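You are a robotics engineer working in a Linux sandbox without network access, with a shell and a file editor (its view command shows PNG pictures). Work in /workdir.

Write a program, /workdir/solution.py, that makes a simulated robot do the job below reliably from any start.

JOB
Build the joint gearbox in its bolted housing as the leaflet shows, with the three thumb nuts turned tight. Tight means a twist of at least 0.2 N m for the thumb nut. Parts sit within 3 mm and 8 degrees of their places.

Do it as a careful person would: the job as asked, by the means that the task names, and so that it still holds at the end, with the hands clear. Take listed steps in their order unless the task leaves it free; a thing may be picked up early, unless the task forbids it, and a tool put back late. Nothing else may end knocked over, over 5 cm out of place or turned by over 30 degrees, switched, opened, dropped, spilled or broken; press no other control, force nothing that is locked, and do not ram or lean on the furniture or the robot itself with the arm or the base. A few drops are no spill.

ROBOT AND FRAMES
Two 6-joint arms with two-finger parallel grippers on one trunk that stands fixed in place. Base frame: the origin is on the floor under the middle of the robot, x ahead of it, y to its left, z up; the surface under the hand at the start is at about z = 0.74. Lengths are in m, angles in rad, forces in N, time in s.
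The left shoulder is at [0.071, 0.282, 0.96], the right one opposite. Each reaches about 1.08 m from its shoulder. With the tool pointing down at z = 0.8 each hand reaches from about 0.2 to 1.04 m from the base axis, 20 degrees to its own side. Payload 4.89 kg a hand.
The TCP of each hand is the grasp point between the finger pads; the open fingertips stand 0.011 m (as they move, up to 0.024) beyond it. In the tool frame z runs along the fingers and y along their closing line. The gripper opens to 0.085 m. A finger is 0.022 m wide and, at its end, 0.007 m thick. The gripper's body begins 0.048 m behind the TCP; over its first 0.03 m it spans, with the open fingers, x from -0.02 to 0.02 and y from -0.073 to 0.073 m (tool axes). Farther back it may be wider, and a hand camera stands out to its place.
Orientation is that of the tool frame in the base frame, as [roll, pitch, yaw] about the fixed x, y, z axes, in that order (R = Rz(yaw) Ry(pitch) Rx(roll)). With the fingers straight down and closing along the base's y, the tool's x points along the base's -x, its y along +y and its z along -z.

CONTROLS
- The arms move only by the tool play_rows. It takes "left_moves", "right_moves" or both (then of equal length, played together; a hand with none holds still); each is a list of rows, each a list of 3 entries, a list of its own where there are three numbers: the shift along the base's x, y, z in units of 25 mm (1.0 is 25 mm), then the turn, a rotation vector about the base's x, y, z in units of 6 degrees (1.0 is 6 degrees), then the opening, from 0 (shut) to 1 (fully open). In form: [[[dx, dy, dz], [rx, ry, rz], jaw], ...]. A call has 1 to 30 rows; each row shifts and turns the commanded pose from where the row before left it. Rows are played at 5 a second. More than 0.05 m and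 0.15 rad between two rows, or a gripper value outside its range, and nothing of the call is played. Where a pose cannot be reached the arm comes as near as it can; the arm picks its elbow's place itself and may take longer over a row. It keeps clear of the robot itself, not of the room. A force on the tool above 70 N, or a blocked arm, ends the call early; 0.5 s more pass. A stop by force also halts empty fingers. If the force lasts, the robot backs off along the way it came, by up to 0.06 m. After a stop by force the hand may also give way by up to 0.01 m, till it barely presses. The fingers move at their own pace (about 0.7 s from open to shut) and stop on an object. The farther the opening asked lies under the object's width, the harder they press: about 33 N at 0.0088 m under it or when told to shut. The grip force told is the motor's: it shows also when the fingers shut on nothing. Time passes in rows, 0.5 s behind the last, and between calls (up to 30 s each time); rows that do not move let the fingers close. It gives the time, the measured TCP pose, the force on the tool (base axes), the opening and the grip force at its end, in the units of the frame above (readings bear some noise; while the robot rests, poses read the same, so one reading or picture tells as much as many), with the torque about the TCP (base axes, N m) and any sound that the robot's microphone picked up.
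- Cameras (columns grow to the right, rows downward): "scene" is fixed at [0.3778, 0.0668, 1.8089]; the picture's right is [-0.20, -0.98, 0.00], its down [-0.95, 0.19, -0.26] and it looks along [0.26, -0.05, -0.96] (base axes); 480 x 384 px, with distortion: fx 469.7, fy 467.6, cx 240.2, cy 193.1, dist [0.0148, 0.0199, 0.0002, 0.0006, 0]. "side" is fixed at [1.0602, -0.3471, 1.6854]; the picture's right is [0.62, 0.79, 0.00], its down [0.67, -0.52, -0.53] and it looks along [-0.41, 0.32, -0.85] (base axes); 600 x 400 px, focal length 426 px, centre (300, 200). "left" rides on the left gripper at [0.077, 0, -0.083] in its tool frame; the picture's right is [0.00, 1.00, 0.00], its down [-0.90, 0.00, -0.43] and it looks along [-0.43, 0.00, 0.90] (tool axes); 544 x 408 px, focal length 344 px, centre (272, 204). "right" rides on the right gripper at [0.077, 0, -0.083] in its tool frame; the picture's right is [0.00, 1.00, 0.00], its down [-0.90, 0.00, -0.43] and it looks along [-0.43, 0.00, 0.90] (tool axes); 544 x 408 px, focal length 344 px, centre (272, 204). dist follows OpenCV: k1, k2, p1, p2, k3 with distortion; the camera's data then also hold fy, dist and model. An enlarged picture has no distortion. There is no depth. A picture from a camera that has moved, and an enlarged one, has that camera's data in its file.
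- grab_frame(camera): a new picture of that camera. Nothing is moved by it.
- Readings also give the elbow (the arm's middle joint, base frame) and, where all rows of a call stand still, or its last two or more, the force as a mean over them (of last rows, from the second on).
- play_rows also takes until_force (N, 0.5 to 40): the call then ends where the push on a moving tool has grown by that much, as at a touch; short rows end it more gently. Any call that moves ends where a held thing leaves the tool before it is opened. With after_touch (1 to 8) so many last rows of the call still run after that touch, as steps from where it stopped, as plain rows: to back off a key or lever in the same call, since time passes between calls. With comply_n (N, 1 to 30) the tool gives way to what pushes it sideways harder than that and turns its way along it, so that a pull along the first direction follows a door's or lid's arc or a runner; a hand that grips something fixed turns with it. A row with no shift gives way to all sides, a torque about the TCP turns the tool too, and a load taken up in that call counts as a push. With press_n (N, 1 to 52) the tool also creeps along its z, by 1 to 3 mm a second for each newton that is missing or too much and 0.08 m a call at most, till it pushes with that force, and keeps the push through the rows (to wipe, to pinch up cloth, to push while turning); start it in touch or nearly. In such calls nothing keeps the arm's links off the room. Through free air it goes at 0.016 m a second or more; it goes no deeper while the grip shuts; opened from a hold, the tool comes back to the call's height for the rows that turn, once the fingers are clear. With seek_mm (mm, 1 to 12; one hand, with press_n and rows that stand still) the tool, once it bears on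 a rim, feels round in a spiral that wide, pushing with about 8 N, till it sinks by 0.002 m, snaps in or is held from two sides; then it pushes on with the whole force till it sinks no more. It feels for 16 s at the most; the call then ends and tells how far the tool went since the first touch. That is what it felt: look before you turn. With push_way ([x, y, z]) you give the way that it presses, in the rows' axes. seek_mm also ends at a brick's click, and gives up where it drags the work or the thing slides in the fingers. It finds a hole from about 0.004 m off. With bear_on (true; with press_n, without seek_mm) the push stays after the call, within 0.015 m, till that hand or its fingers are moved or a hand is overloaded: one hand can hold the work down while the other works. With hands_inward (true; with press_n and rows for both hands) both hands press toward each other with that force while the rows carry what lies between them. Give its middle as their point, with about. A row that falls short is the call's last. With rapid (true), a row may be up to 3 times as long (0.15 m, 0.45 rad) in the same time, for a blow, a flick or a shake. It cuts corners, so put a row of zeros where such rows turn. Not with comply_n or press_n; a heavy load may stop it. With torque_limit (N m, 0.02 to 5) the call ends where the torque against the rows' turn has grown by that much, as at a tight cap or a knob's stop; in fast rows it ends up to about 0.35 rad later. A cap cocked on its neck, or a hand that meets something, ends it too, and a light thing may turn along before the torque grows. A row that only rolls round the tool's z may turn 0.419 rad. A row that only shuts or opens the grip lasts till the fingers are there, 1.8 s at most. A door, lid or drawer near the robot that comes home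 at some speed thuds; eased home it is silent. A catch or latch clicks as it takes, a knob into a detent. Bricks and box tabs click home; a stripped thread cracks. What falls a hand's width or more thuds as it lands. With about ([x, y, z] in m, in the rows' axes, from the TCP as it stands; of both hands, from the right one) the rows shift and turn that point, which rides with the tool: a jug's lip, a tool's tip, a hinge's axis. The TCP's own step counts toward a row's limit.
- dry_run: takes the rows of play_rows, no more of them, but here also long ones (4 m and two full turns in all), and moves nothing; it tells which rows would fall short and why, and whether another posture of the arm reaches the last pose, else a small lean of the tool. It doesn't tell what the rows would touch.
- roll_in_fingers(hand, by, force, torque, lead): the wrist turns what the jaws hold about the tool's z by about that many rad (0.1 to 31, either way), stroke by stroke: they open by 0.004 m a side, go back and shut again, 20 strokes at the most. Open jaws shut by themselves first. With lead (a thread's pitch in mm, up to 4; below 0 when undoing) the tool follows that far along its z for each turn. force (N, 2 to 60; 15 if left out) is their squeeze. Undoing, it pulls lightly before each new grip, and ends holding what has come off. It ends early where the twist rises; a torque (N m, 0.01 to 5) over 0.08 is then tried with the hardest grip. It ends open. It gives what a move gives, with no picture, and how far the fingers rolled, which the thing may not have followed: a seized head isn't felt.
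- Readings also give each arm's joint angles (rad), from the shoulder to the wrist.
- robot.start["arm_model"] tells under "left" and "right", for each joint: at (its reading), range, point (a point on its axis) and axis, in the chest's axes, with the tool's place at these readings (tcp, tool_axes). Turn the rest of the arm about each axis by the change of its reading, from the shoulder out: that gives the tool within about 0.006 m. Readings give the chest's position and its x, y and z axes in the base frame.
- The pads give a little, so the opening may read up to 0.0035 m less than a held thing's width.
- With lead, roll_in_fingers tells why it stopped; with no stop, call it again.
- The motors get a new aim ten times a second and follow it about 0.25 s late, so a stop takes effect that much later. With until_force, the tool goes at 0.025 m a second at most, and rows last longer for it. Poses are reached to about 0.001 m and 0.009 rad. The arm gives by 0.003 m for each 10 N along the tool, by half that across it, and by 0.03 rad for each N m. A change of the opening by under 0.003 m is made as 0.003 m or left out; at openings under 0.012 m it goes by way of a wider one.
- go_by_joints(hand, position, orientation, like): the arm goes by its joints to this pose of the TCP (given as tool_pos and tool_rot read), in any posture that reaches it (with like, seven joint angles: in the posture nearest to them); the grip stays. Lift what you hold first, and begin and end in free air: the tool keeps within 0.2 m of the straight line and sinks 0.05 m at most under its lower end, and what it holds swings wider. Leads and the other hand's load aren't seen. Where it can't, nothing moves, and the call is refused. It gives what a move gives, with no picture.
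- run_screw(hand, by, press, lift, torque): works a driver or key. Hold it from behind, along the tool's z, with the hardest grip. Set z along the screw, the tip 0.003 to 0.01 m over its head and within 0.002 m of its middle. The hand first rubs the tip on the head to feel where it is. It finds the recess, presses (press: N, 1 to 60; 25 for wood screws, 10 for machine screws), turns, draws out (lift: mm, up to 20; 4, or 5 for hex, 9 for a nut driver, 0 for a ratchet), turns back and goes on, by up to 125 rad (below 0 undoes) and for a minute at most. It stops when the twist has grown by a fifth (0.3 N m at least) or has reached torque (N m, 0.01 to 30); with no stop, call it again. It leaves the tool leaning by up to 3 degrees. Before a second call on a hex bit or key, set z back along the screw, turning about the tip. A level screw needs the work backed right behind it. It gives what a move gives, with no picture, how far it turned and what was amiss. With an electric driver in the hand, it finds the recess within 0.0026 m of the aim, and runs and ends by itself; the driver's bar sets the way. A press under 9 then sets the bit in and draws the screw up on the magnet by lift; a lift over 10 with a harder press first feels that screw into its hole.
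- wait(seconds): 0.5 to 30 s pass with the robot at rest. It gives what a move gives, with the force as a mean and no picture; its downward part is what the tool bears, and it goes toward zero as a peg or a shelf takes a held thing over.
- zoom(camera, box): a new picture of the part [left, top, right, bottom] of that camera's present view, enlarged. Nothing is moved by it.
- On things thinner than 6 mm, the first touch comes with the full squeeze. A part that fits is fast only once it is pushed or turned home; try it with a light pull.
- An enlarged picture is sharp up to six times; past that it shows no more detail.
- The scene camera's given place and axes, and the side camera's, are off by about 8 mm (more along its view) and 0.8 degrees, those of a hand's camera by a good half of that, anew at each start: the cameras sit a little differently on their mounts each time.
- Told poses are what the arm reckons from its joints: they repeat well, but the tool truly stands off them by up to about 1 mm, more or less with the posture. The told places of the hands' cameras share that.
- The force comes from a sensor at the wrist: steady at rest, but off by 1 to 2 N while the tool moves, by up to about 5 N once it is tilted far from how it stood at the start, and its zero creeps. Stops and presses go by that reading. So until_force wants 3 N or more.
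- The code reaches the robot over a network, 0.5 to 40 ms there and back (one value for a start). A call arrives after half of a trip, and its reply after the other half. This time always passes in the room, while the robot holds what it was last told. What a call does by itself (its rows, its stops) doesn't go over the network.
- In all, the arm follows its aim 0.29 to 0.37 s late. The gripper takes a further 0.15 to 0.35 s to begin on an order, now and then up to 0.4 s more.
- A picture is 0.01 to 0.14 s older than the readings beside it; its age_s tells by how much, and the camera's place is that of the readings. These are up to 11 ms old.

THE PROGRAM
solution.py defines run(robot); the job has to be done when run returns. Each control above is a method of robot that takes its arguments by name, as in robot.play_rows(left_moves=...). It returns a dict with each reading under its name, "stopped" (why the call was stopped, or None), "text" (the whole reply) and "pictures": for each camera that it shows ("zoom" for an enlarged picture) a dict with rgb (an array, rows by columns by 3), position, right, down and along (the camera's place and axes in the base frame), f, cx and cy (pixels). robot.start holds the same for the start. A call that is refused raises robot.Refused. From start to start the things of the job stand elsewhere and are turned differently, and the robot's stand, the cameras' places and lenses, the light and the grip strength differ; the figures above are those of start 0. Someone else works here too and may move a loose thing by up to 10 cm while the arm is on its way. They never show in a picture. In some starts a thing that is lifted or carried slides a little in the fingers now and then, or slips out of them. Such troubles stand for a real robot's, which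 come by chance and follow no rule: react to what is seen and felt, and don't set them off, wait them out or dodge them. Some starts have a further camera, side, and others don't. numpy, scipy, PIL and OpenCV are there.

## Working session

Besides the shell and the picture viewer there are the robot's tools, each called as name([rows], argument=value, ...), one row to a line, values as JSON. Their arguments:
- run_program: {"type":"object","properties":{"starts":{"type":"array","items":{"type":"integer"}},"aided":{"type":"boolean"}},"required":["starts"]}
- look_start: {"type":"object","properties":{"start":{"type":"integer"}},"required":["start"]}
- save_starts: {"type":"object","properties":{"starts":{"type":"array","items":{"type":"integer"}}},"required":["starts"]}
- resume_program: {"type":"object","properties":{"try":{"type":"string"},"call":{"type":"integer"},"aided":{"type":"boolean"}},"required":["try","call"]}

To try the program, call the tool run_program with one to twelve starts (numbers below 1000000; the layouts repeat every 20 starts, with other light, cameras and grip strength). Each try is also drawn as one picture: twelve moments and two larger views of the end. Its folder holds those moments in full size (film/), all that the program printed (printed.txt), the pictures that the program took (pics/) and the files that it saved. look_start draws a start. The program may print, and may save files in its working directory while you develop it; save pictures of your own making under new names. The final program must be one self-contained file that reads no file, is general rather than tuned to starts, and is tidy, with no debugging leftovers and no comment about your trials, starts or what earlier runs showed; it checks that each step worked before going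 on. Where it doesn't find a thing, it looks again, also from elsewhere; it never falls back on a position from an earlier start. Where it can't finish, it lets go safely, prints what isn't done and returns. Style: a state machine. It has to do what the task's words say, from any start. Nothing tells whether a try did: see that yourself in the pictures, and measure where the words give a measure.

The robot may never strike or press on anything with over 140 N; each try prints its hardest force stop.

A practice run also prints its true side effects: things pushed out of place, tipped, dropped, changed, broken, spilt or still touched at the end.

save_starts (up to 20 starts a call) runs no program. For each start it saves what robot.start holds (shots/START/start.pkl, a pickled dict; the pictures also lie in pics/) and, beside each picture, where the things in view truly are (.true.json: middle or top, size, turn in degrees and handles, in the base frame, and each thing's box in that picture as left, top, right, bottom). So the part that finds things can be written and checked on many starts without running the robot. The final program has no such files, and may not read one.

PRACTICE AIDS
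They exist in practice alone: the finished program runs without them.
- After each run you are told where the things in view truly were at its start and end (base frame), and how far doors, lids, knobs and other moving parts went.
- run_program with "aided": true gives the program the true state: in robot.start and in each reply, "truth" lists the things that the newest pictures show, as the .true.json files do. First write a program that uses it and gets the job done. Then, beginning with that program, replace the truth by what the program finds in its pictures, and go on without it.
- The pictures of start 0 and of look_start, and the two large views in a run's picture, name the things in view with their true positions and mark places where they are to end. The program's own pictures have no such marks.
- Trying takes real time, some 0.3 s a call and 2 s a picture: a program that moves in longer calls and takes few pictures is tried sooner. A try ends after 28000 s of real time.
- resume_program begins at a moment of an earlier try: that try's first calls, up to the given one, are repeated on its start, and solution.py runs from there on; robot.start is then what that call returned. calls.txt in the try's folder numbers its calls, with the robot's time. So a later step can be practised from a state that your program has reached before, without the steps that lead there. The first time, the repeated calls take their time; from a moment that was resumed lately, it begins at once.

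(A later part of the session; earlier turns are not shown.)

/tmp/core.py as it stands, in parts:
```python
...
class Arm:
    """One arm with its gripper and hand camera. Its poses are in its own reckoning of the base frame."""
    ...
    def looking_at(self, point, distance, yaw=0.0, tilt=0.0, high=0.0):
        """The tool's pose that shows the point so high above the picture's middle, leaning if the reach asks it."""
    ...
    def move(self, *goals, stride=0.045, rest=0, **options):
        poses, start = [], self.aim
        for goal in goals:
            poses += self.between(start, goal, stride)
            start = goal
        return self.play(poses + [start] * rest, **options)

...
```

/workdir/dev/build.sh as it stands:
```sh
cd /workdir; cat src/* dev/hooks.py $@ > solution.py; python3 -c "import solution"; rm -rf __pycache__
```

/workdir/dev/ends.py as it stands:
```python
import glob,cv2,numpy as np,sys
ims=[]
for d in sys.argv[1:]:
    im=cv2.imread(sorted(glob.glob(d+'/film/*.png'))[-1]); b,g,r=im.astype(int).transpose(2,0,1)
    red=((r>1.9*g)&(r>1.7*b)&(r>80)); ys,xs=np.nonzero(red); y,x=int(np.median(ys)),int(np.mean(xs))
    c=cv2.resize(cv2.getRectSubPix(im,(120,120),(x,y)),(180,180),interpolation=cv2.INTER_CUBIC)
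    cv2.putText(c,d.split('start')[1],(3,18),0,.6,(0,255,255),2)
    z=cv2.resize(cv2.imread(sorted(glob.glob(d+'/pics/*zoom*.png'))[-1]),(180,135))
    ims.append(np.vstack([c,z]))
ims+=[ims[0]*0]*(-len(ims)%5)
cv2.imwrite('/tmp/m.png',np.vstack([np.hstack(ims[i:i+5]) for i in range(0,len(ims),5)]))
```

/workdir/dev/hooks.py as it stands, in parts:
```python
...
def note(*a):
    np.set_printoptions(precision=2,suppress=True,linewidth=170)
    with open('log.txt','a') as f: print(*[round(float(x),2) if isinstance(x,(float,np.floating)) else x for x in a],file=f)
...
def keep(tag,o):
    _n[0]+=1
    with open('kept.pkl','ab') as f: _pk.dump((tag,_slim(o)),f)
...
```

View /tmp/m.png

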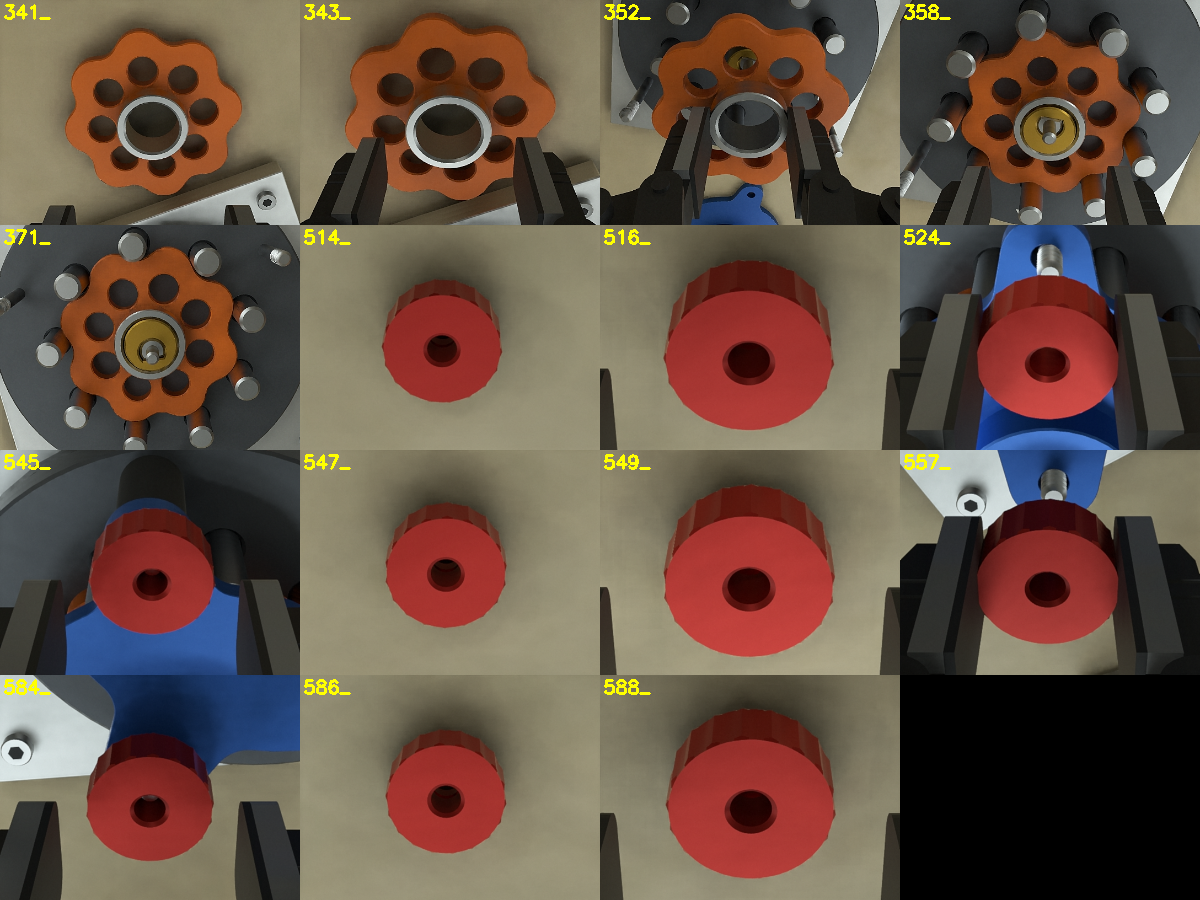

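run_program(starts=[60,61,62,63,64,65,66,67,68,69])

```text
start 60: the program ran to its end; ended at 1300 s after 524 calls; force stops 0; side effects: none; picture: runs/050_start60/film.png
truly, at the start (base frame, m): ring pin middle [0.787, 0.213, 0.76], turned 29.0 degrees; ring pin middle [0.568, 0.257, 0.76], turned -90.0 degrees; ring pin middle [0.481, -0.04, 0.76], turned 114.0 degrees; ring pin middle [0.443, 0.076, 0.76], turned 147.0 degrees; ring pin middle [0.665, 0.105, 0.76], turned -1.0 degrees; ring pin middle [0.753, 0.116, 0.76], turned 57.0 degrees; ring pin middle [0.754, 0.014, 0.76], turned 117.0 degrees; ring pin middle [0.58, 0.172, 0.76], turned -147.0 degrees; ring pin middle [0.703, 0.348, 0.76], turned -87.0 degrees; cam middle [0.539, -0.112, 0.75], turned -124.0 degrees; lobed disc middle [0.623, 0.344, 0.749], turned 177.0 degrees; output flange middle [0.643, -0.402, 0.764], turned -98.0 degrees; gearbox cover middle [0.65, -0.208, 0.749], turned -172.0 degrees; spacer middle [0.518, -0.194, 0.754], turned 18.0 degrees; spacer middle [0.448, -0.332, 0.754], turned -4.0 degrees; spacer middle [0.669, -0.325, 0.754], turned -123.0 degrees
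truly, at the end (base frame, m): ring pin middle [0.697, -0.008, 0.78], turned -11.0 degrees; ring pin middle [0.619, -0.036, 0.78], turned 124.0 degrees; ring pin middle [0.609, 0.024, 0.78], turned 145.0 degrees; ring pin middle [0.603, -0.008, 0.78], turned -1.0 degrees; ring pin middle [0.65, -0.048, 0.78], turned 47.0 degrees; ring pin middle [0.681, -0.037, 0.78], turned 147.0 degrees; ring pin middle [0.634, 0.045, 0.78], turned -117.0 degrees; cam middle [0.65, -0.003, 0.782], turned -91.0 degrees; lobed disc middle [0.651, -0.003, 0.781], turned 90.0 degrees; output flange middle [0.65, 0.0, 0.798], turned -45.0 degrees; gearbox cover middle [0.661, -0.006, 0.809], turned 150.0 degrees; spacer middle [0.65, 0.069, 0.786], turned -82.0 degrees; spacer middle [0.59, -0.035, 0.786], turned 34.0 degrees; spacer middle [0.71, -0.034, 0.786], turned -153.0 degrees; thumb nut middle [0.59, -0.034, 0.814], turned 146.0 degrees; thumb nut middle [0.65, 0.069, 0.814], turned -179.0 degrees
Trouble in pick: the lobed disc is not where it was
Trouble in carry: stopped in row 5 (right hand): the held thing left the tool; the commanded pose is now the measured one
The gearbox is built, and its thumb nuts are tight.

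start 61: the program ran to its end; ended at 1130 s after 462 calls; force stops 0; side effects: none; picture: runs/050_start61/film.png
truly, at the start (base frame, m): ring pin middle [0.41, 0.083, 0.76], turned 38.0 degrees; ring pin middle [0.451, -0.024, 0.76], turned -160.0 degrees; ring pin middle [0.54, 0.303, 0.76], turned -50.0 degrees; ring pin middle [0.395, -0.025, 0.76], turned -121.0 degrees; ring pin middle [0.656, -0.05, 0.76], turned 43.0 degrees; ring pin middle [0.433, -0.15, 0.76], turned 34.0 degrees; ring pin middle [0.653, -0.016, 0.76], turned 69.0 degrees; ring pin middle [0.557, 0.05, 0.76], turned 111.0 degrees; ring pin middle [0.55, 0.248, 0.76], turned 115.0 degrees; cam middle [0.381, 0.289, 0.75], turned -120.0 degrees; lobed disc middle [0.422, 0.171, 0.749], turned 14.0 degrees; output flange middle [0.421, -0.485, 0.764], turned 8.0 degrees; gearbox cover middle [0.589, -0.213, 0.748], turned -18.0 degrees; spacer middle [0.679, -0.371, 0.754], turned 92.0 degrees; spacer middle [0.614, -0.457, 0.754], turned -109.0 degrees; spacer middle [0.451, -0.244, 0.754], turned -124.0 degrees
truly, at the end (base frame, m): ring pin middle [0.508, -0.026, 0.78], turned 38.0 degrees; ring pin middle [0.502, -0.058, 0.78], turned 150.0 degrees; ring pin middle [0.566, -0.005, 0.78], turned -80.0 degrees; ring pin middle [0.519, -0.086, 0.78], turned -121.0 degrees; ring pin middle [0.597, -0.058, 0.78], turned 102.0 degrees; ring pin middle [0.55, -0.098, 0.78], turned 35.0 degrees; ring pin middle [0.581, -0.087, 0.78], turned 39.0 degrees; ring pin middle [0.534, -0.005, 0.78], turned 61.0 degrees; ring pin middle [0.591, -0.026, 0.78], turned 95.0 degrees; cam middle [0.55, -0.053, 0.782], turned -91.0 degrees; lobed disc middle [0.551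, -0.053, 0.781], turned -45.0 degrees; output flange middle [0.55, -0.05, 0.798], turned 45.0 degrees; gearbox cover middle [0.54, -0.056, 0.809], turned 30.0 degrees; spacer middle [0.55, 0.02, 0.786], turned -167.0 degrees; spacer middle [0.61, -0.084, 0.786], turned -119.0 degrees; spacer middle [0.49, -0.084, 0.786], turned -104.0 degrees
The gearbox is built, and its thumb nuts are tight.

start 62: the program ran to its end; ended at 1304 s after 537 calls; force stops 0; side effects: none; picture: runs/050_start62/film.png
truly, at the start (base frame, m): ring pin middle [0.855, 0.272, 0.76], turned -80.0 degrees; ring pin middle [0.59, 0.037, 0.76], turned 158.0 degrees; ring pin middle [0.809, 0.205, 0.76], turned 2.0 degrees; ring pin middle [0.855, 0.058, 0.76], turned 178.0 degrees; ring pin middle [0.516, 0.114, 0.76], turned 69.0 degrees; ring pin middle [0.735, 0.356, 0.76], turned 0.0 degrees; ring pin middle [0.814, 0.241, 0.76], turned -20.0 degrees; ring pin middle [0.497, 0.228, 0.76], turned 162.0 degrees; ring pin middle [0.776, 0.279, 0.76], turned -30.0 degrees; cam middle [0.495, 0.17, 0.75], turned 124.0 degrees; lobed disc middle [0.605, 0.366, 0.749], turned -123.0 degrees; output flange middle [0.504, -0.047, 0.764], turned 81.0 degrees; gearbox cover middle [0.765, -0.157, 0.748], turned 39.0 degrees; spacer middle [0.595, -0.204, 0.754], turned 85.0 degrees; spacer middle [0.603, 0.162, 0.754], turned -81.0 degrees; spacer middle [0.505, -0.236, 0.754], turned 91.0 degrees
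truly, at the end (base frame, m): ring pin middle [0.747, 0.041, 0.78], turned -120.0 degrees; ring pin middle [0.7, 0.002, 0.78], turned 158.0 degrees; ring pin middle [0.731, 0.013, 0.78], turned 32.0 degrees; ring pin middle [0.653, 0.042, 0.78], turned 137.0 degrees; ring pin middle [0.669, 0.013, 0.78], turned 69.0 degrees; ring pin middle [0.716, 0.095, 0.78], turned -23.0 degrees; ring pin middle [0.683, 0.095, 0.78], turned -30.0 degrees; ring pin middle [0.658, 0.074, 0.78], turned 152.0 degrees; ring pin middle [0.741, 0.074, 0.78], turned -50.0 degrees; cam middle [0.7, 0.047, 0.782], turned -89.0 degrees; lobed disc middle [0.701, 0.047, 0.781], turned 135.0 degrees; output flange middle [0.7, 0.05, 0.798], turned 90.0 degrees; gearbox cover middle [0.69, 0.044, 0.809], turned 30.0 degrees; spacer middle [0.76, 0.016, 0.786], turned 45.0 degrees; spacer middle [0.7, 0.119, 0.786], turned -130.0 degrees; spacer middle [0.64, 0.015, 0.786], turned 111.0 degrees
Trouble in carry: stopped in row 5 (left hand): the held thing left the tool; the commanded pose is now the measured one
The gearbox is built, and its thumb nuts are tight.

start 63: the program ran to its end; ended at 1184 s after 471 calls; force stops 0; side effects: none; picture: runs/050_start63/film.png
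truly, at the start (base frame, m): ring pin middle [0.4, 0.007, 0.76], turned -141.0 degrees; ring pin middle [0.463, 0.173, 0.765], turned 93.0 degrees; ring pin middle [0.462, 0.321, 0.76], turned -16.0 degrees; ring pin middle [0.298, 0.041, 0.76], turned 92.0 degrees; ring pin middle [0.604, 0.22, 0.76], turned 143.0 degrees; ring pin middle [0.613, 0.336, 0.76], turned 50.0 degrees; ring pin middle [0.634, 0.179, 0.76], turned -168.0 degrees; ring pin middle [0.418, 0.106, 0.76], turned -61.0 degrees; ring pin middle [0.622, -0.037, 0.76], turned 11.0 degrees; cam middle [0.328, 0.29, 0.75], turned -156.0 degrees; lobed disc middle [0.351, -0.073, 0.749], turned 112.0 degrees; output flange middle [0.301, -0.19, 0.764], turned 79.0 degrees; gearbox cover middle [0.57, -0.264, 0.749], turned 24.0 degrees; spacer middle [0.404, -0.409, 0.754], turned 70.0 degrees; spacer middle [0.54, -0.406, 0.754], turned -149.0 degrees; spacer middle [0.407, -0.158, 0.754], turned 172.0 degrees
truly, at the end (base frame, m): ring pin middle [0.453, -0.008, 0.78], turned 149.0 degrees; ring pin middle [0.542, 0.024, 0.78], turned 78.0 degrees; ring pin middle [0.516, 0.045, 0.78], turned -45.0 degrees; ring pin middle [0.459, 0.024, 0.78], turned 101.0 degrees; ring pin middle [0.5, -0.048, 0.78], turned 113.0 degrees; ring pin middle [0.547, -0.008, 0.78], turned -1.0 degrees; ring pin middle [0.469, -0.037, 0.78], turned 162.0 degrees; ring pin middle [0.483, 0.045, 0.78], turned 9.0 degrees; ring pin middle [0.531, -0.037, 0.78], turned 61.0 degrees; cam middle [0.5, -0.003, 0.782], turned -91.0 degrees; lobed disc middle [0.5, -0.003, 0.781], turned 90.0 degrees; output flange middle [0.5, 0.0, 0.798], turned 90.0 degrees; gearbox cover middle [0.49, -0.005, 0.809], turned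 30.0 degrees; spacer middle [0.441, -0.034, 0.786], turned 120.0 degrees; spacer middle [0.499, 0.069, 0.786], turned -68.0 degrees; spacer middle [0.559, -0.035, 0.786], turned -59.0 degrees
The gearbox is built, and its thumb nuts are tight.

start 64: the program ran to its end; ended at 1469 s after 514 calls; force stops 0; side effects: none; picture: runs/050_start64/film.png
truly, at the start (base frame, m): ring pin middle [0.515, 0.129, 0.76], turned 23.0 degrees; ring pin middle [0.56, 0.339, 0.76], turned 25.0 degrees; ring pin middle [0.444, 0.051, 0.76], turned 151.0 degrees; ring pin middle [0.689, 0.509, 0.76], turned 41.0 degrees; ring pin middle [0.603, 0.201, 0.76], turned 81.0 degrees; ring pin middle [0.524, 0.181, 0.76], turned 50.0 degrees; ring pin middle [0.473, 0.237, 0.76], turned -117.0 degrees; ring pin middle [0.52, 0.226, 0.76], turned -37.0 degrees; ring pin middle [0.731, 0.212, 0.76], turned -128.0 degrees; cam middle [0.52, 0.426, 0.75], turned 57.0 degrees; lobed disc middle [0.463, 0.324, 0.749], turned 176.0 degrees; output flange middle [0.512, -0.132, 0.764], turned -117.0 degrees; gearbox cover middle [0.672, -0.102, 0.749], turned -175.0 degrees; spacer middle [0.517, 0.0, 0.754], turned -49.0 degrees; spacer middle [0.546, 0.049, 0.754], turned -1.0 degrees; spacer middle [0.751, -0.299, 0.754], turned -53.0 degrees
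truly, at the end (base frame, m): ring pin middle [0.603, 0.092, 0.78], turned -40.0 degrees; ring pin middle [0.666, 0.145, 0.78], turned 5.0 degrees; ring pin middle [0.65, 0.052, 0.78], turned 161.0 degrees; ring pin middle [0.697, 0.092, 0.78], turned -20.0 degrees; ring pin middle [0.692, 0.124, 0.78], turned 91.0 degrees; ring pin middle [0.619, 0.063, 0.78], turned 35.0 degrees; ring pin middle [0.608, 0.124, 0.78], turned -127.0 degrees; ring pin middle [0.633, 0.145, 0.78], turned -8.0 degrees; ring pin middle [0.681, 0.063, 0.78], turned -99.0 degrees; cam middle [0.65, 0.097, 0.782], turned -93.0 degrees; lobed disc middle [0.65, 0.097, 0.781], turned 88.0 degrees; output flange middle [0.65, 0.1, 0.798], turned -90.0 degrees; gearbox cover middle [0.661, 0.095, 0.809], turned 150.0 degrees; spacer middle [0.59, 0.066, 0.786], turned -170.0 degrees; spacer middle [0.65, 0.169, 0.786], turned 89.0 degrees; spacer middle [0.71, 0.066, 0.786], turned -83.0 degrees
Trouble in release: the lobed disc does not sit in its place
The gearbox is built, and its thumb nuts are tight.

start 65: the program ran to its end; ended at 1359 s after 587 calls; force stops 0; side effects: none; picture: runs/050_start65/film.png
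truly, at the start (base frame, m): ring pin middle [0.533, 0.026, 0.76], turned 175.0 degrees; ring pin middle [0.801, 0.042, 0.76], turned -45.0 degrees; ring pin middle [0.568, 0.078, 0.76], turned 84.0 degrees; ring pin middle [0.564, 0.121, 0.76], turned 22.0 degrees; ring pin middle [0.763, 0.288, 0.76], turned 170.0 degrees; ring pin middle [0.63, 0.148, 0.76], turned -155.0 degrees; ring pin middle [0.869, 0.019, 0.76], turned 64.0 degrees; ring pin middle [0.824, 0.178, 0.76], turned 162.0 degrees; ring pin middle [0.83, 0.097, 0.76], turned -76.0 degrees; cam middle [0.714, 0.319, 0.75], turned -95.0 degrees; lobed disc middle [0.667, 0.41, 0.749], turned 123.0 degrees; output flange middle [0.558, -0.036, 0.764], turned 11.0 degrees; gearbox cover middle [0.713, -0.153, 0.749], turned -158.0 degrees; spacer middle [0.733, -0.296, 0.754], turned -113.0 degrees; spacer middle [0.768, -0.456, 0.754], turned -78.0 degrees; spacer middle [0.529, -0.349, 0.754], turned -16.0 degrees
truly, at the end (base frame, m): ring pin middle [0.684, 0.045, 0.78], turned -122.0 degrees; ring pin middle [0.669, -0.036, 0.78], turned -55.0 degrees; ring pin middle [0.716, 0.045, 0.78], turned 20.0 degrees; ring pin middle [0.659, 0.024, 0.78], turned 12.0 degrees; ring pin middle [0.747, -0.008, 0.78], turned 131.0 degrees; ring pin middle [0.742, 0.024, 0.78], turned -165.0 degrees; ring pin middle [0.652, -0.008, 0.78], turned 4.0 degrees; ring pin middle [0.7, -0.048, 0.78], turned 142.0 degrees; ring pin middle [0.731, -0.037, 0.78], turned -46.0 degrees; cam middle [0.7, -0.003, 0.782], turned -90.0 degrees; lobed disc middle [0.7, -0.003, 0.781], turned 45.0 degrees; output flange middle [0.7, 0.0, 0.798], turned 0.0 degrees; gearbox cover middle [0.7, 0.011, 0.809], turned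 -90.0 degrees; spacer middle [0.76, -0.034, 0.786], turned -142.0 degrees; spacer middle [0.7, 0.069, 0.786], turned 21.0 degrees; spacer middle [0.64, -0.035, 0.786], turned 26.0 degrees
Trouble in carry: stopped in row 7 (left hand): the held thing left the tool; the commanded pose is now the measured one
Trouble in carry: stopped in row 5 (left hand): the held thing left the tool; the commanded pose is now the measured one
Trouble in pick: the spacer is not where it was
The gearbox is built, and its thumb nuts are tight.

start 66: the program ran to its end; ended at 1201 s after 463 calls; force stops 0; side effects: none; picture: runs/050_start66/film.png
truly, at the start (base frame, m): ring pin middle [0.591, 0.357, 0.76], turned 145.0 degrees; ring pin middle [0.797, 0.305, 0.76], turned 106.0 degrees; ring pin middle [0.578, 0.224, 0.76], turned 27.0 degrees; ring pin middle [0.536, 0.045, 0.76], turned 94.0 degrees; ring pin middle [0.521, -0.068, 0.76], turned -16.0 degrees; ring pin middle [0.748, 0.082, 0.76], turned 52.0 degrees; ring pin middle [0.781, 0.197, 0.76], turned 140.0 degrees; ring pin middle [0.786, -0.1, 0.76], turned 171.0 degrees; ring pin middle [0.768, 0.159, 0.76], turned 51.0 degrees; cam middle [0.5, -0.024, 0.75], turned -93.0 degrees; lobed disc middle [0.504, 0.246, 0.749], turned -90.0 degrees; output flange middle [0.462, 0.096, 0.764], turned 40.0 degrees; gearbox cover middle [0.633, -0.172, 0.748], turned 107.0 degrees; spacer middle [0.476, -0.4, 0.754], turned -178.0 degrees; spacer middle [0.758, -0.23, 0.754], turned -158.0 degrees; spacer middle [0.55, -0.362, 0.754], turned 83.0 degrees
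truly, at the end (base frame, m): ring pin middle [0.667, 0.045, 0.78], turned 115.0 degrees; ring pin middle [0.692, 0.024, 0.78], turned 86.0 degrees; ring pin middle [0.609, 0.024, 0.78], turned 7.0 degrees; ring pin middle [0.619, -0.037, 0.78], turned 94.0 degrees; ring pin middle [0.65, -0.048, 0.78], turned -6.0 degrees; ring pin middle [0.681, -0.037, 0.78], turned 72.0 degrees; ring pin middle [0.634, 0.045, 0.78], turned 159.0 degrees; ring pin middle [0.603, -0.008, 0.78], turned -119.0 degrees; ring pin middle [0.697, -0.009, 0.78], turned 21.0 degrees; cam middle [0.65, -0.003, 0.782], turned -90.0 degrees; lobed disc middle [0.651, -0.003, 0.781], turned -180.0 degrees; output flange middle [0.65, 0.0, 0.798], turned 45.0 degrees; gearbox cover middle [0.661, -0.006, 0.809], turned 150.0 degrees; spacer middle [0.71, -0.034, 0.786], turned 172.0 degrees; spacer middle [0.651, 0.069, 0.786], turned -78.0 degrees; spacer middle [0.59, -0.034, 0.786], turned 123.0 degrees
The gearbox is built, and its thumb nuts are tight.

start 67: the program ran to its end; ended at 1179 s after 470 calls; force stops 0; side effects: none; picture: runs/050_start67/film.png
truly, at the start (base frame, m): ring pin middle [0.802, -0.053, 0.76], turned -143.0 degrees; ring pin middle [0.606, 0.105, 0.76], turned 56.0 degrees; ring pin middle [0.746, 0.271, 0.76], turned 175.0 degrees; ring pin middle [0.859, 0.178, 0.76], turned -141.0 degrees; ring pin middle [0.863, 0.265, 0.76], turned -111.0 degrees; ring pin middle [0.643, 0.323, 0.76], turned -3.0 degrees; ring pin middle [0.512, -0.064, 0.76], turned 167.0 degrees; ring pin middle [0.537, 0.109, 0.76], turned -27.0 degrees; ring pin middle [0.794, 0.285, 0.76], turned -108.0 degrees; cam middle [0.615, 0.059, 0.75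], turned 89.0 degrees; lobed disc middle [0.591, 0.216, 0.749], turned 79.0 degrees; output flange middle [0.606, -0.521, 0.764], turned 67.0 degrees; gearbox cover middle [0.724, -0.255, 0.749], turned -60.0 degrees; spacer middle [0.573, -0.121, 0.754], turned 161.0 degrees; spacer middle [0.516, -0.487, 0.754], turned 138.0 degrees; spacer middle [0.776, -0.424, 0.754], turned 6.0 degrees
truly, at the end (base frame, m): ring pin middle [0.653, -0.058, 0.78], turned 151.0 degrees; ring pin middle [0.684, -0.005, 0.78], turned 96.0 degrees; ring pin middle [0.742, -0.026, 0.78], turned 155.0 degrees; ring pin middle [0.731, -0.087, 0.78], turned -111.0 degrees; ring pin middle [0.7, -0.098, 0.78], turned -141.0 degrees; ring pin middle [0.717, -0.005, 0.78], turned -34.0 degrees; ring pin middle [0.669, -0.087, 0.78], turned 177.0 degrees; ring pin middle [0.658, -0.026, 0.78], turned -37.0 degrees; cam middle [0.7, -0.053, 0.782], turned -90.0 degrees; lobed disc middle [0.7, -0.053, 0.781], turned 0.0 degrees; output flange middle [0.7, -0.05, 0.798], turned 90.0 degrees; gearbox cover middle [0.7, -0.038, 0.809], turned -90.0 degrees; spacer middle [0.701, 0.019, 0.786], turned -129.0 degrees; spacer middle [0.641, -0.084, 0.786], turned -172.0 degrees; spacer middle [0.76, -0.084, 0.786], turned -14.0 degrees; thumb nut middle [0.64, -0.084, 0.814], turned 136.0 degrees
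The gearbox is built, and its thumb nuts are tight.

start 68: the program ran to its end; ended at 1207 s after 500 calls; force stops 0; side effects: none; picture: runs/050_start68/film.png
truly, at the start (base frame, m): ring pin middle [0.485, 0.449, 0.76], turned 39.0 degrees; ring pin middle [0.448, 0.278, 0.76], turned -169.0 degrees; ring pin middle [0.395, 0.242, 0.76], turned 143.0 degrees; ring pin middle [0.374, 0.175, 0.76], turned -146.0 degrees; ring pin middle [0.521, 0.039, 0.76], turned 110.0 degrees; ring pin middle [0.619, 0.41, 0.76], turned 180.0 degrees; ring pin middle [0.391, 0.295, 0.76], turned -98.0 degrees; ring pin middle [0.516, 0.499, 0.76], turned -180.0 degrees; ring pin middle [0.317, 0.334, 0.76], turned -67.0 degrees; cam middle [0.288, 0.196, 0.75], turned -159.0 degrees; lobed disc middle [0.308, 0.476, 0.749], turned 82.0 degrees; output flange middle [0.38, -0.103, 0.764], turned -128.0 degrees; gearbox cover middle [0.525, -0.065, 0.749], turned 84.0 degrees; spacer middle [0.324, 0.129, 0.754], turned 62.0 degrees; spacer middle [0.377, -0.228, 0.754], turned -123.0 degrees; spacer middle [0.561, -0.314, 0.754], turned -175.0 degrees
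truly, at the end (base frame, m): ring pin middle [0.547, 0.142, 0.78], turned -21.0 degrees; ring pin middle [0.542, 0.174, 0.78], turned -179.0 degrees; ring pin middle [0.484, 0.195, 0.78], turned 163.0 degrees; ring pin middle [0.469, 0.113, 0.78], turned -146.0 degrees; ring pin middle [0.453, 0.142, 0.78], turned 50.0 degrees; ring pin middle [0.531, 0.113, 0.78], turned -171.0 degrees; ring pin middle [0.516, 0.195, 0.78], turned -106.0 degrees; ring pin middle [0.5, 0.102, 0.78], turned 127.0 degrees; ring pin middle [0.459, 0.174, 0.78], turned -97.0 degrees; cam middle [0.5, 0.147, 0.782], turned -91.0 degrees; lobed disc middle [0.5, 0.147, 0.781], turned -135.0 degrees; output flange middle [0.5, 0.15, 0.798], turned -90.0 degrees; gearbox cover middle [0.51, 0.145, 0.809], turned 150.0 degrees; spacer middle [0.44, 0.116, 0.786], turned 121.0 degrees; spacer middle [0.5, 0.219, 0.786], turned -46.0 degrees; spacer middle [0.56, 0.116, 0.786], turned -25.0 degrees
Trouble in pick: the spacer is not where it was
The gearbox is built, and its thumb nuts are tight.

start 69: the program ran to its end; ended at 1212 s after 487 calls; force stops 0; side effects: none; picture: runs/050_start69/film.png
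truly, at the start (base frame, m): ring pin middle [0.709, 0.186, 0.76], turned 37.0 degrees; ring pin middle [0.446, 0.262, 0.76], turned -55.0 degrees; ring pin middle [0.736, 0.226, 0.76], turned 155.0 degrees; ring pin middle [0.458, 0.102, 0.76], turned -15.0 degrees; ring pin middle [0.638, 0.426, 0.76], turned 122.0 degrees; ring pin middle [0.457, 0.192, 0.76], turned -75.0 degrees; ring pin middle [0.547, 0.201, 0.76], turned -101.0 degrees; ring pin middle [0.786, 0.108, 0.76], turned 146.0 degrees; ring pin middle [0.599, 0.455, 0.76], turned -50.0 degrees; cam middle [0.528, 0.314, 0.75], turned -55.0 degrees; lobed disc middle [0.51, 0.453, 0.749], turned 59.0 degrees; output flange middle [0.603, -0.227, 0.764], turned -90.0 degrees; gearbox cover middle [0.567, -0.072, 0.749], turned -156.0 degrees; spacer middle [0.435, -0.153, 0.754], turned 77.0 degrees; spacer middle [0.489, -0.256, 0.754], turned -36.0 degrees; spacer middle [0.512, -0.214, 0.754], turned -68.0 degrees
truly, at the end (base frame, m): ring pin middle [0.647, 0.092, 0.78], turned 12.0 degrees; ring pin middle [0.559, 0.124, 0.78], turned -65.0 degrees; ring pin middle [0.631, 0.064, 0.78], turned -175.0 degrees; ring pin middle [0.569, 0.063, 0.78], turned -12.0 degrees; ring pin middle [0.642, 0.124, 0.78], turned 90.0 degrees; ring pin middle [0.584, 0.145, 0.78], turned -45.0 degrees; ring pin middle [0.6, 0.052, 0.78], turned -111.0 degrees; ring pin middle [0.553, 0.092, 0.78], turned 96.0 degrees; ring pin middle [0.617, 0.145, 0.78], turned -83.0 degrees; cam middle [0.6, 0.097, 0.782], turned -91.0 degrees; lobed disc middle [0.6, 0.097, 0.781], turned -45.0 degrees; output flange middle [0.6, 0.1, 0.798], turned -45.0 degrees; gearbox cover middle [0.6, 0.112, 0.809], turned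 -90.0 degrees; spacer middle [0.66, 0.066, 0.786], turned 27.0 degrees; spacer middle [0.54, 0.066, 0.786], turned -4.0 degrees; spacer middle [0.6, 0.169, 0.786], turned 13.0 degrees
The gearbox is built, and its thumb nuts are tight.
```

```bash
cd /workdir; python3 dev/ends.py runs/050_start*; cp /tmp/m.png /tmp/ends.png; for s in 60 67; do tail -1 runs/050_start$s/calls.txt; done
cat > dev/peek.py <<'EOF'

def run(robot):
    r=robot.wait(seconds=0.5); rd=dict(r)
    arm=Arm.__new__(Arm); arm.robot,arm.name,arm.readings,arm.side=robot,'right',rd,-1
    arm.base=np.array([0.06,-0.42,0.96]); arm.bias=np.zeros(3); arm.aim=arm.pose; arm.opening=0.0
    def things(c):
        t=robot.grab_frame(camera=c)['truth']; return t['things'] if isinstance(t,dict) else t
    mid=[x['centre'] for x in things('scene') if 'flange' in x['name']][0]
    seen=set()
    for yaw,tilt in ((0,0.5),(-1.3,0.1),(1.3,0.1),(0,-0.3)):
        arm.move(arm.looking_at(np.r_[mid[:2],0.78],0.27,yaw,tilt),rest=2)
        seen|={(x['name'],*[round(float(v),3) for v in x['centre']]) for x in things('right') if 'ring pin' in x['name'] or 'nut' in x['name']}
    for s in sorted(seen): print(s)
EOF
sh dev/build.sh dev/peek.py
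```

```text
524 1299.8 s play_rows
470 1179.0 s play_rows
```

View /tmp/ends.png

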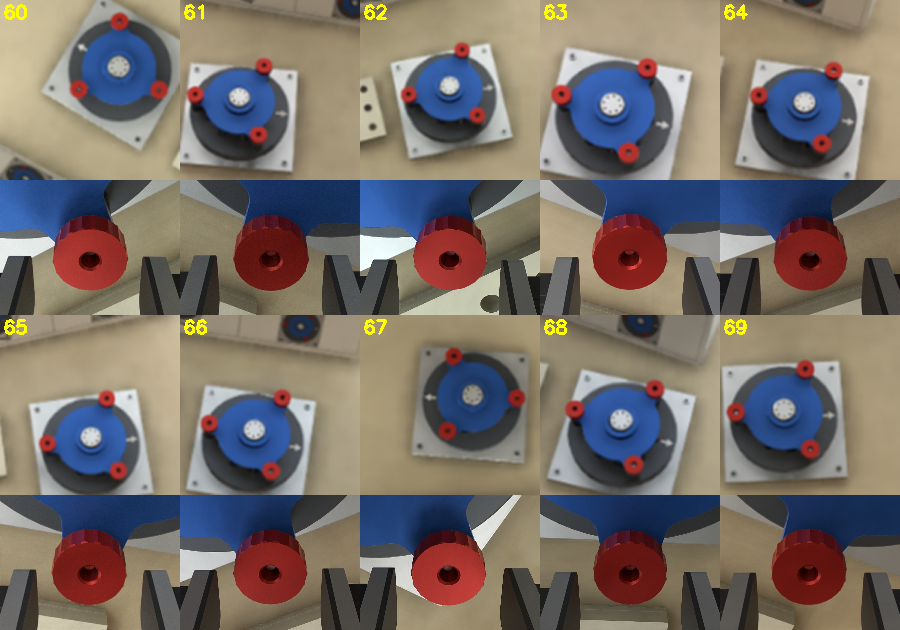

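resume_program(try="050_start60", call=524, aided=true)

```text
start 60: the program ran to its end; ended at 1316 s after 10 calls; force stops 0; side effects: none; picture: runs/051_start60/film.png
truly, at the start (base frame, m): ring pin middle [0.787, 0.213, 0.76], turned 29.0 degrees; ring pin middle [0.568, 0.257, 0.76], turned -90.0 degrees; ring pin middle [0.481, -0.04, 0.76], turned 114.0 degrees; ring pin middle [0.443, 0.076, 0.76], turned 147.0 degrees; ring pin middle [0.665, 0.105, 0.76], turned -1.0 degrees; ring pin middle [0.753, 0.116, 0.76], turned 57.0 degrees; ring pin middle [0.754, 0.014, 0.76], turned 117.0 degrees; ring pin middle [0.58, 0.172, 0.76], turned -147.0 degrees; ring pin middle [0.703, 0.348, 0.76], turned -87.0 degrees; cam middle [0.539, -0.112, 0.75], turned -124.0 degrees; lobed disc middle [0.623, 0.344, 0.749], turned 177.0 degrees; output flange middle [0.643, -0.402, 0.764], turned -98.0 degrees; gearbox cover middle [0.65, -0.208, 0.749], turned -172.0 degrees; spacer middle [0.518, -0.194, 0.754], turned 18.0 degrees; spacer middle [0.448, -0.332, 0.754], turned -4.0 degrees; spacer middle [0.669, -0.325, 0.754], turned -123.0 degrees
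truly, at the end (base frame, m): ring pin middle [0.697, -0.008, 0.78], turned -11.0 degrees; ring pin middle [0.666, 0.045, 0.78], turned -110.0 degrees; ring pin middle [0.619, -0.036, 0.78], turned 124.0 degrees; ring pin middle [0.609, 0.024, 0.78], turned 145.0 degrees; ring pin middle [0.603, -0.008, 0.78], turned -1.0 degrees; ring pin middle [0.65, -0.048, 0.78], turned 47.0 degrees; ring pin middle [0.681, -0.037, 0.78], turned 147.0 degrees; ring pin middle [0.634, 0.045, 0.78], turned -117.0 degrees; ring pin middle [0.691, 0.024, 0.78], turned -117.0 degrees; cam middle [0.65, -0.003, 0.782], turned -91.0 degrees; lobed disc middle [0.651, -0.003, 0.781], turned 90.0 degrees; output flange middle [0.65, 0.0, 0.798], turned -45.0 degrees; gearbox cover middle [0.661, -0.006, 0.809], turned 150.0 degrees; spacer middle [0.65, 0.069, 0.786], turned -82.0 degrees; spacer middle [0.59, -0.035, 0.786], turned 34.0 degrees; spacer middle [0.71, -0.034, 0.786], turned -153.0 degrees
('ring pin', 0.603, -0.008, 0.78)
('ring pin', 0.609, 0.024, 0.78)
('ring pin', 0.619, -0.036, 0.78)
('ring pin', 0.634, 0.045, 0.78)
('ring pin', 0.65, -0.048, 0.78)
('ring pin', 0.666, 0.045, 0.78)
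('ring pin', 0.681, -0.037, 0.78)
('ring pin', 0.691, 0.024, 0.78)
('ring pin', 0.697, -0.008, 0.78)
```

resume_program(try="050_start67", call=470, aided=true)

```text
start 67: the program ran to its end; ended at 1195 s after 10 calls; force stops 0; side effects: none; picture: runs/052_start67/film.png
truly, at the start (base frame, m): ring pin middle [0.802, -0.053, 0.76], turned -143.0 degrees; ring pin middle [0.606, 0.105, 0.76], turned 56.0 degrees; ring pin middle [0.746, 0.271, 0.76], turned 175.0 degrees; ring pin middle [0.859, 0.178, 0.76], turned -141.0 degrees; ring pin middle [0.863, 0.265, 0.76], turned -111.0 degrees; ring pin middle [0.643, 0.323, 0.76], turned -3.0 degrees; ring pin middle [0.512, -0.064, 0.76], turned 167.0 degrees; ring pin middle [0.537, 0.109, 0.76], turned -27.0 degrees; ring pin middle [0.794, 0.285, 0.76], turned -108.0 degrees; cam middle [0.615, 0.059, 0.75], turned 89.0 degrees; lobed disc middle [0.591, 0.216, 0.749], turned 79.0 degrees; output flange middle [0.606, -0.521, 0.764], turned 67.0 degrees; gearbox cover middle [0.724, -0.255, 0.749], turned -60.0 degrees; spacer middle [0.573, -0.121, 0.754], turned 161.0 degrees; spacer middle [0.516, -0.487, 0.754], turned 138.0 degrees; spacer middle [0.776, -0.424, 0.754], turned 6.0 degrees
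truly, at the end (base frame, m): ring pin middle [0.653, -0.058, 0.78], turned 151.0 degrees; ring pin middle [0.684, -0.005, 0.78], turned 96.0 degrees; ring pin middle [0.742, -0.026, 0.78], turned 155.0 degrees; ring pin middle [0.731, -0.087, 0.78], turned -111.0 degrees; ring pin middle [0.7, -0.098, 0.78], turned -141.0 degrees; ring pin middle [0.717, -0.005, 0.78], turned -34.0 degrees; ring pin middle [0.669, -0.087, 0.78], turned 177.0 degrees; ring pin middle [0.658, -0.026, 0.78], turned -37.0 degrees; ring pin middle [0.748, -0.058, 0.78], turned -148.0 degrees; cam middle [0.7, -0.053, 0.782], turned -90.0 degrees; lobed disc middle [0.7, -0.053, 0.781], turned 0.0 degrees; output flange middle [0.7, -0.05, 0.798], turned 90.0 degrees; gearbox cover middle [0.7, -0.038, 0.809], turned -90.0 degrees; spacer middle [0.701, 0.019, 0.786], turned -129.0 degrees; spacer middle [0.641, -0.084, 0.786], turned -172.0 degrees; spacer middle [0.76, -0.084, 0.786], turned -14.0 degrees
('ring pin', 0.653, -0.058, 0.78)
('ring pin', 0.658, -0.026, 0.78)
('ring pin', 0.669, -0.087, 0.78)
('ring pin', 0.684, -0.005, 0.78)
('ring pin', 0.7, -0.098, 0.78)
('ring pin', 0.717, -0.005, 0.78)
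('ring pin', 0.731, -0.087, 0.78)
('ring pin', 0.742, -0.026, 0.78)
('ring pin', 0.748, -0.058, 0.78)
```

```bash
cd /workdir; (echo; echo "MODE='m'"; cat dev/twist3.py) > /tmp/x.py; sh dev/build.sh /tmp/x.py
```

```text
(no output)
```

resume_program(try="050_start60", call=524, aided=true)

```text
start 60: the program ran to its end; ended at 1786 s after 278 calls; force stops 0; side effects: none; picture: runs/053_start60/film.png
truly, at the start (base frame, m): ring pin middle [0.787, 0.213, 0.76], turned 29.0 degrees; ring pin middle [0.568, 0.257, 0.76], turned -90.0 degrees; ring pin middle [0.481, -0.04, 0.76], turned 114.0 degrees; ring pin middle [0.443, 0.076, 0.76], turned 147.0 degrees; ring pin middle [0.665, 0.105, 0.76], turned -1.0 degrees; ring pin middle [0.753, 0.116, 0.76], turned 57.0 degrees; ring pin middle [0.754, 0.014, 0.76], turned 117.0 degrees; ring pin middle [0.58, 0.172, 0.76], turned -147.0 degrees; ring pin middle [0.703, 0.348, 0.76], turned -87.0 degrees; cam middle [0.539, -0.112, 0.75], turned -124.0 degrees; lobed disc middle [0.623, 0.344, 0.749], turned 177.0 degrees; output flange middle [0.643, -0.402, 0.764], turned -98.0 degrees; gearbox cover middle [0.65, -0.208, 0.749], turned -172.0 degrees; spacer middle [0.518, -0.194, 0.754], turned 18.0 degrees; spacer middle [0.448, -0.332, 0.754], turned -4.0 degrees; spacer middle [0.669, -0.325, 0.754], turned -123.0 degrees
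truly, at the end (base frame, m): ring pin middle [0.609, 0.024, 0.78], turned 145.0 degrees; ring pin middle [0.603, -0.008, 0.78], turned -1.0 degrees; ring pin middle [0.634, 0.045, 0.78], turned -117.0 degrees; output flange middle [0.65, 0.0, 0.798], turned -45.0 degrees; gearbox cover middle [0.661, -0.006, 0.809], turned 150.0 degrees; spacer middle [0.65, 0.069, 0.786], turned -82.0 degrees; spacer middle [0.59, -0.035, 0.786], turned 34.0 degrees; spacer middle [0.71, -0.034, 0.786], turned -153.0 degrees; thumb nut middle [0.59, -0.034, 0.814], turned 140.0 degrees; thumb nut middle [0.65, 0.069, 0.814], turned 176.0 degrees; thumb nut middle [0.71, -0.034, 0.814], turned -59.0 degrees; pin holder middle [0.68, 0.2, 0.747], turned -90.0 degrees; leaflet middle [0.933, 0.067, 0.873], turned -87.0 degrees
nuts [array([ 0.70975575, -0.0345    ,  0.8135    ]), array([0.65  , 0.069 , 0.8135]), array([ 0.59024425, -0.0345    ,  0.8135    ])]
loosened (False, -11.0, 26.3) [(0.1, True, -11.0), (0.15, True, -11.0), (0.2, True, -10.0), (0.25, True, -8.0), (0.3, True, -5.0), (0.35, False, -2.0), (0.4, False, 1.0)]
loosened (False, -73.0, 27.2) [(0.1, True, -22.0), (0.15, True, -18.0), (0.2, True, -13.0), (0.25, True, -9.0), (0.3, False, -1.0), (0.35, False, 3.0), (0.4, False, 5.0)]
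loosened (False, -48.0, 26.8) [(0.1, True, -21.0), (0.15, True, -18.0), (0.2, True, -10.0), (0.25, True, -1.0), (0.3, True, 0.0), (0.35, False, 4.0), (0.4, False, 6.0)]
```

resume_program(try="050_start67", call=470, aided=true)

```text
start 67: the program ran to its end; ended at 1678 s after 277 calls; force stops 0; side effects: none; picture: runs/054_start67/film.png
truly, at the start (base frame, m): ring pin middle [0.802, -0.053, 0.76], turned -143.0 degrees; ring pin middle [0.606, 0.105, 0.76], turned 56.0 degrees; ring pin middle [0.746, 0.271, 0.76], turned 175.0 degrees; ring pin middle [0.859, 0.178, 0.76], turned -141.0 degrees; ring pin middle [0.863, 0.265, 0.76], turned -111.0 degrees; ring pin middle [0.643, 0.323, 0.76], turned -3.0 degrees; ring pin middle [0.512, -0.064, 0.76], turned 167.0 degrees; ring pin middle [0.537, 0.109, 0.76], turned -27.0 degrees; ring pin middle [0.794, 0.285, 0.76], turned -108.0 degrees; cam middle [0.615, 0.059, 0.75], turned 89.0 degrees; lobed disc middle [0.591, 0.216, 0.749], turned 79.0 degrees; output flange middle [0.606, -0.521, 0.764], turned 67.0 degrees; gearbox cover middle [0.724, -0.255, 0.749], turned -60.0 degrees; spacer middle [0.573, -0.121, 0.754], turned 161.0 degrees; spacer middle [0.516, -0.487, 0.754], turned 138.0 degrees; spacer middle [0.776, -0.424, 0.754], turned 6.0 degrees
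truly, at the end (base frame, m): ring pin middle [0.653, -0.058, 0.78], turned 151.0 degrees; ring pin middle [0.731, -0.087, 0.78], turned -111.0 degrees; ring pin middle [0.7, -0.098, 0.78], turned -141.0 degrees; ring pin middle [0.669, -0.087, 0.78], turned 177.0 degrees; ring pin middle [0.658, -0.026, 0.78], turned -37.0 degrees; lobed disc middle [0.7, -0.053, 0.781], turned 0.0 degrees; output flange middle [0.7, -0.05, 0.798], turned 90.0 degrees; gearbox cover middle [0.7, -0.038, 0.809], turned -90.0 degrees; spacer middle [0.641, -0.084, 0.786], turned -172.0 degrees; spacer middle [0.76, -0.084, 0.786], turned -14.0 degrees; thumb nut middle [0.64, -0.084, 0.814], turned 132.0 degrees; thumb nut middle [0.7, 0.019, 0.814], turned 141.0 degrees; thumb nut middle [0.76, -0.084, 0.814], turned -43.0 degrees; pin holder middle [0.73, 0.15, 0.747], turned -90.0 degrees; leaflet middle [0.966, -0.109, 0.873], turned -81.0 degrees
nuts [array([ 0.75975575, -0.0845    ,  0.8135    ]), array([0.7   , 0.019 , 0.8135]), array([ 0.64024425, -0.0845    ,  0.8135    ])]
loosened (False, -54.0, 23.8) [(0.1, True, -25.0), (0.15, True, -18.0), (0.2, True, -14.0), (0.25, True, -8.0), (0.3, True, -6.0), (0.35, False, 0.0), (0.4, False, 3.0)]
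loosened (False, -47.0, 23.7) [(0.1, True, -28.0), (0.15, True, -23.0), (0.2, True, -15.0), (0.25, True, -10.0), (0.3, False, 0.0), (0.35, False, 3.0), (0.4, False, 6.0)]
loosened (False, -59.0, 23.7) [(0.1, True, -26.0), (0.15, True, -17.0), (0.2, True, -12.0), (0.25, True, -8.0), (0.3, True, -3.0), (0.35, False, 1.0), (0.4, False, 4.0)]
```

```bash
cd /workdir; cp dev/final_v2.py solution.py; cmp solution.py runs/050_start69/solution.py && cmp solution.py runs/049_start50/solution.py && echo "solution.py is the tested file"; wc -l solution.py; grep -c "note(\|keep(\|open(\|truth\|pickle" solution.py; head -30 solution.py; for s in 049_start5{0..9} 050_start6{0..9}; do echo $s slips $(grep -c "left the tool" runs/$s/printed.txt) moved $(grep -c "not where it was" runs/$s/printed.txt) other $(grep Trouble runs/$s/printed.txt | grep -vc "left the tool\|not where it was"); done
```

```text
solution.py is the tested file
1976 solution.py
0
"""Builds the joint gearbox: ring pins, cam, lobed disc, output flange, spacers, cover and thumb nuts.

Lengths are in m, angles in rad and poses are 4 x 4 matrices, unless a name or a comment says mm.
"""
import copy
import math
from contextlib import contextmanager
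from functools import cached_property, lru_cache

import cv2
import numpy as np
from scipy import ndimage
from scipy.spatial.transform import Rotation

MM = 0.001
DEG = math.pi / 180
UP = np.array([0.0, 0.0, 1.0])


class Trouble(Exception):
    """A step cannot be finished."""


# ---------------------------------------------------------------- geometry

def rotation(vector):
    return Rotation.from_rotvec(np.array(vector, float)).as_matrix()


def frame(position=(0, 0, 0), axes=None):
049_start50 slips 4 moved 0 other 0
049_start51 slips 0 moved 0 other 0
049_start52 slips 0 moved 0 other 0
049_start53 slips 0 moved 0 other 0
049_start54 slips 3 moved 0 other 0
049_start55 slips 0 moved 0 other 0
049_start56 slips 0 moved 0 other 0
049_start57 slips 2 moved 0 other 1
049_start58 slips 0 moved 0 other 0
049_start59 slips 0 moved 1 other 0
050_start60 slips 1 moved 1 other 0
050_start61 slips 0 moved 0 other 0
050_start62 slips 1 moved 0 other 0
050_start63 slips 0 moved 0 other 0
050_start64 slips 0 moved 0 other 1
050_start65 slips 2 moved 1 other 0
050_start66 slips 0 moved 0 other 0
050_start67 slips 0 moved 0 other 0
050_start68 slips 0 moved 1 other 0
050_start69 slips 0 moved 0 other 0
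```

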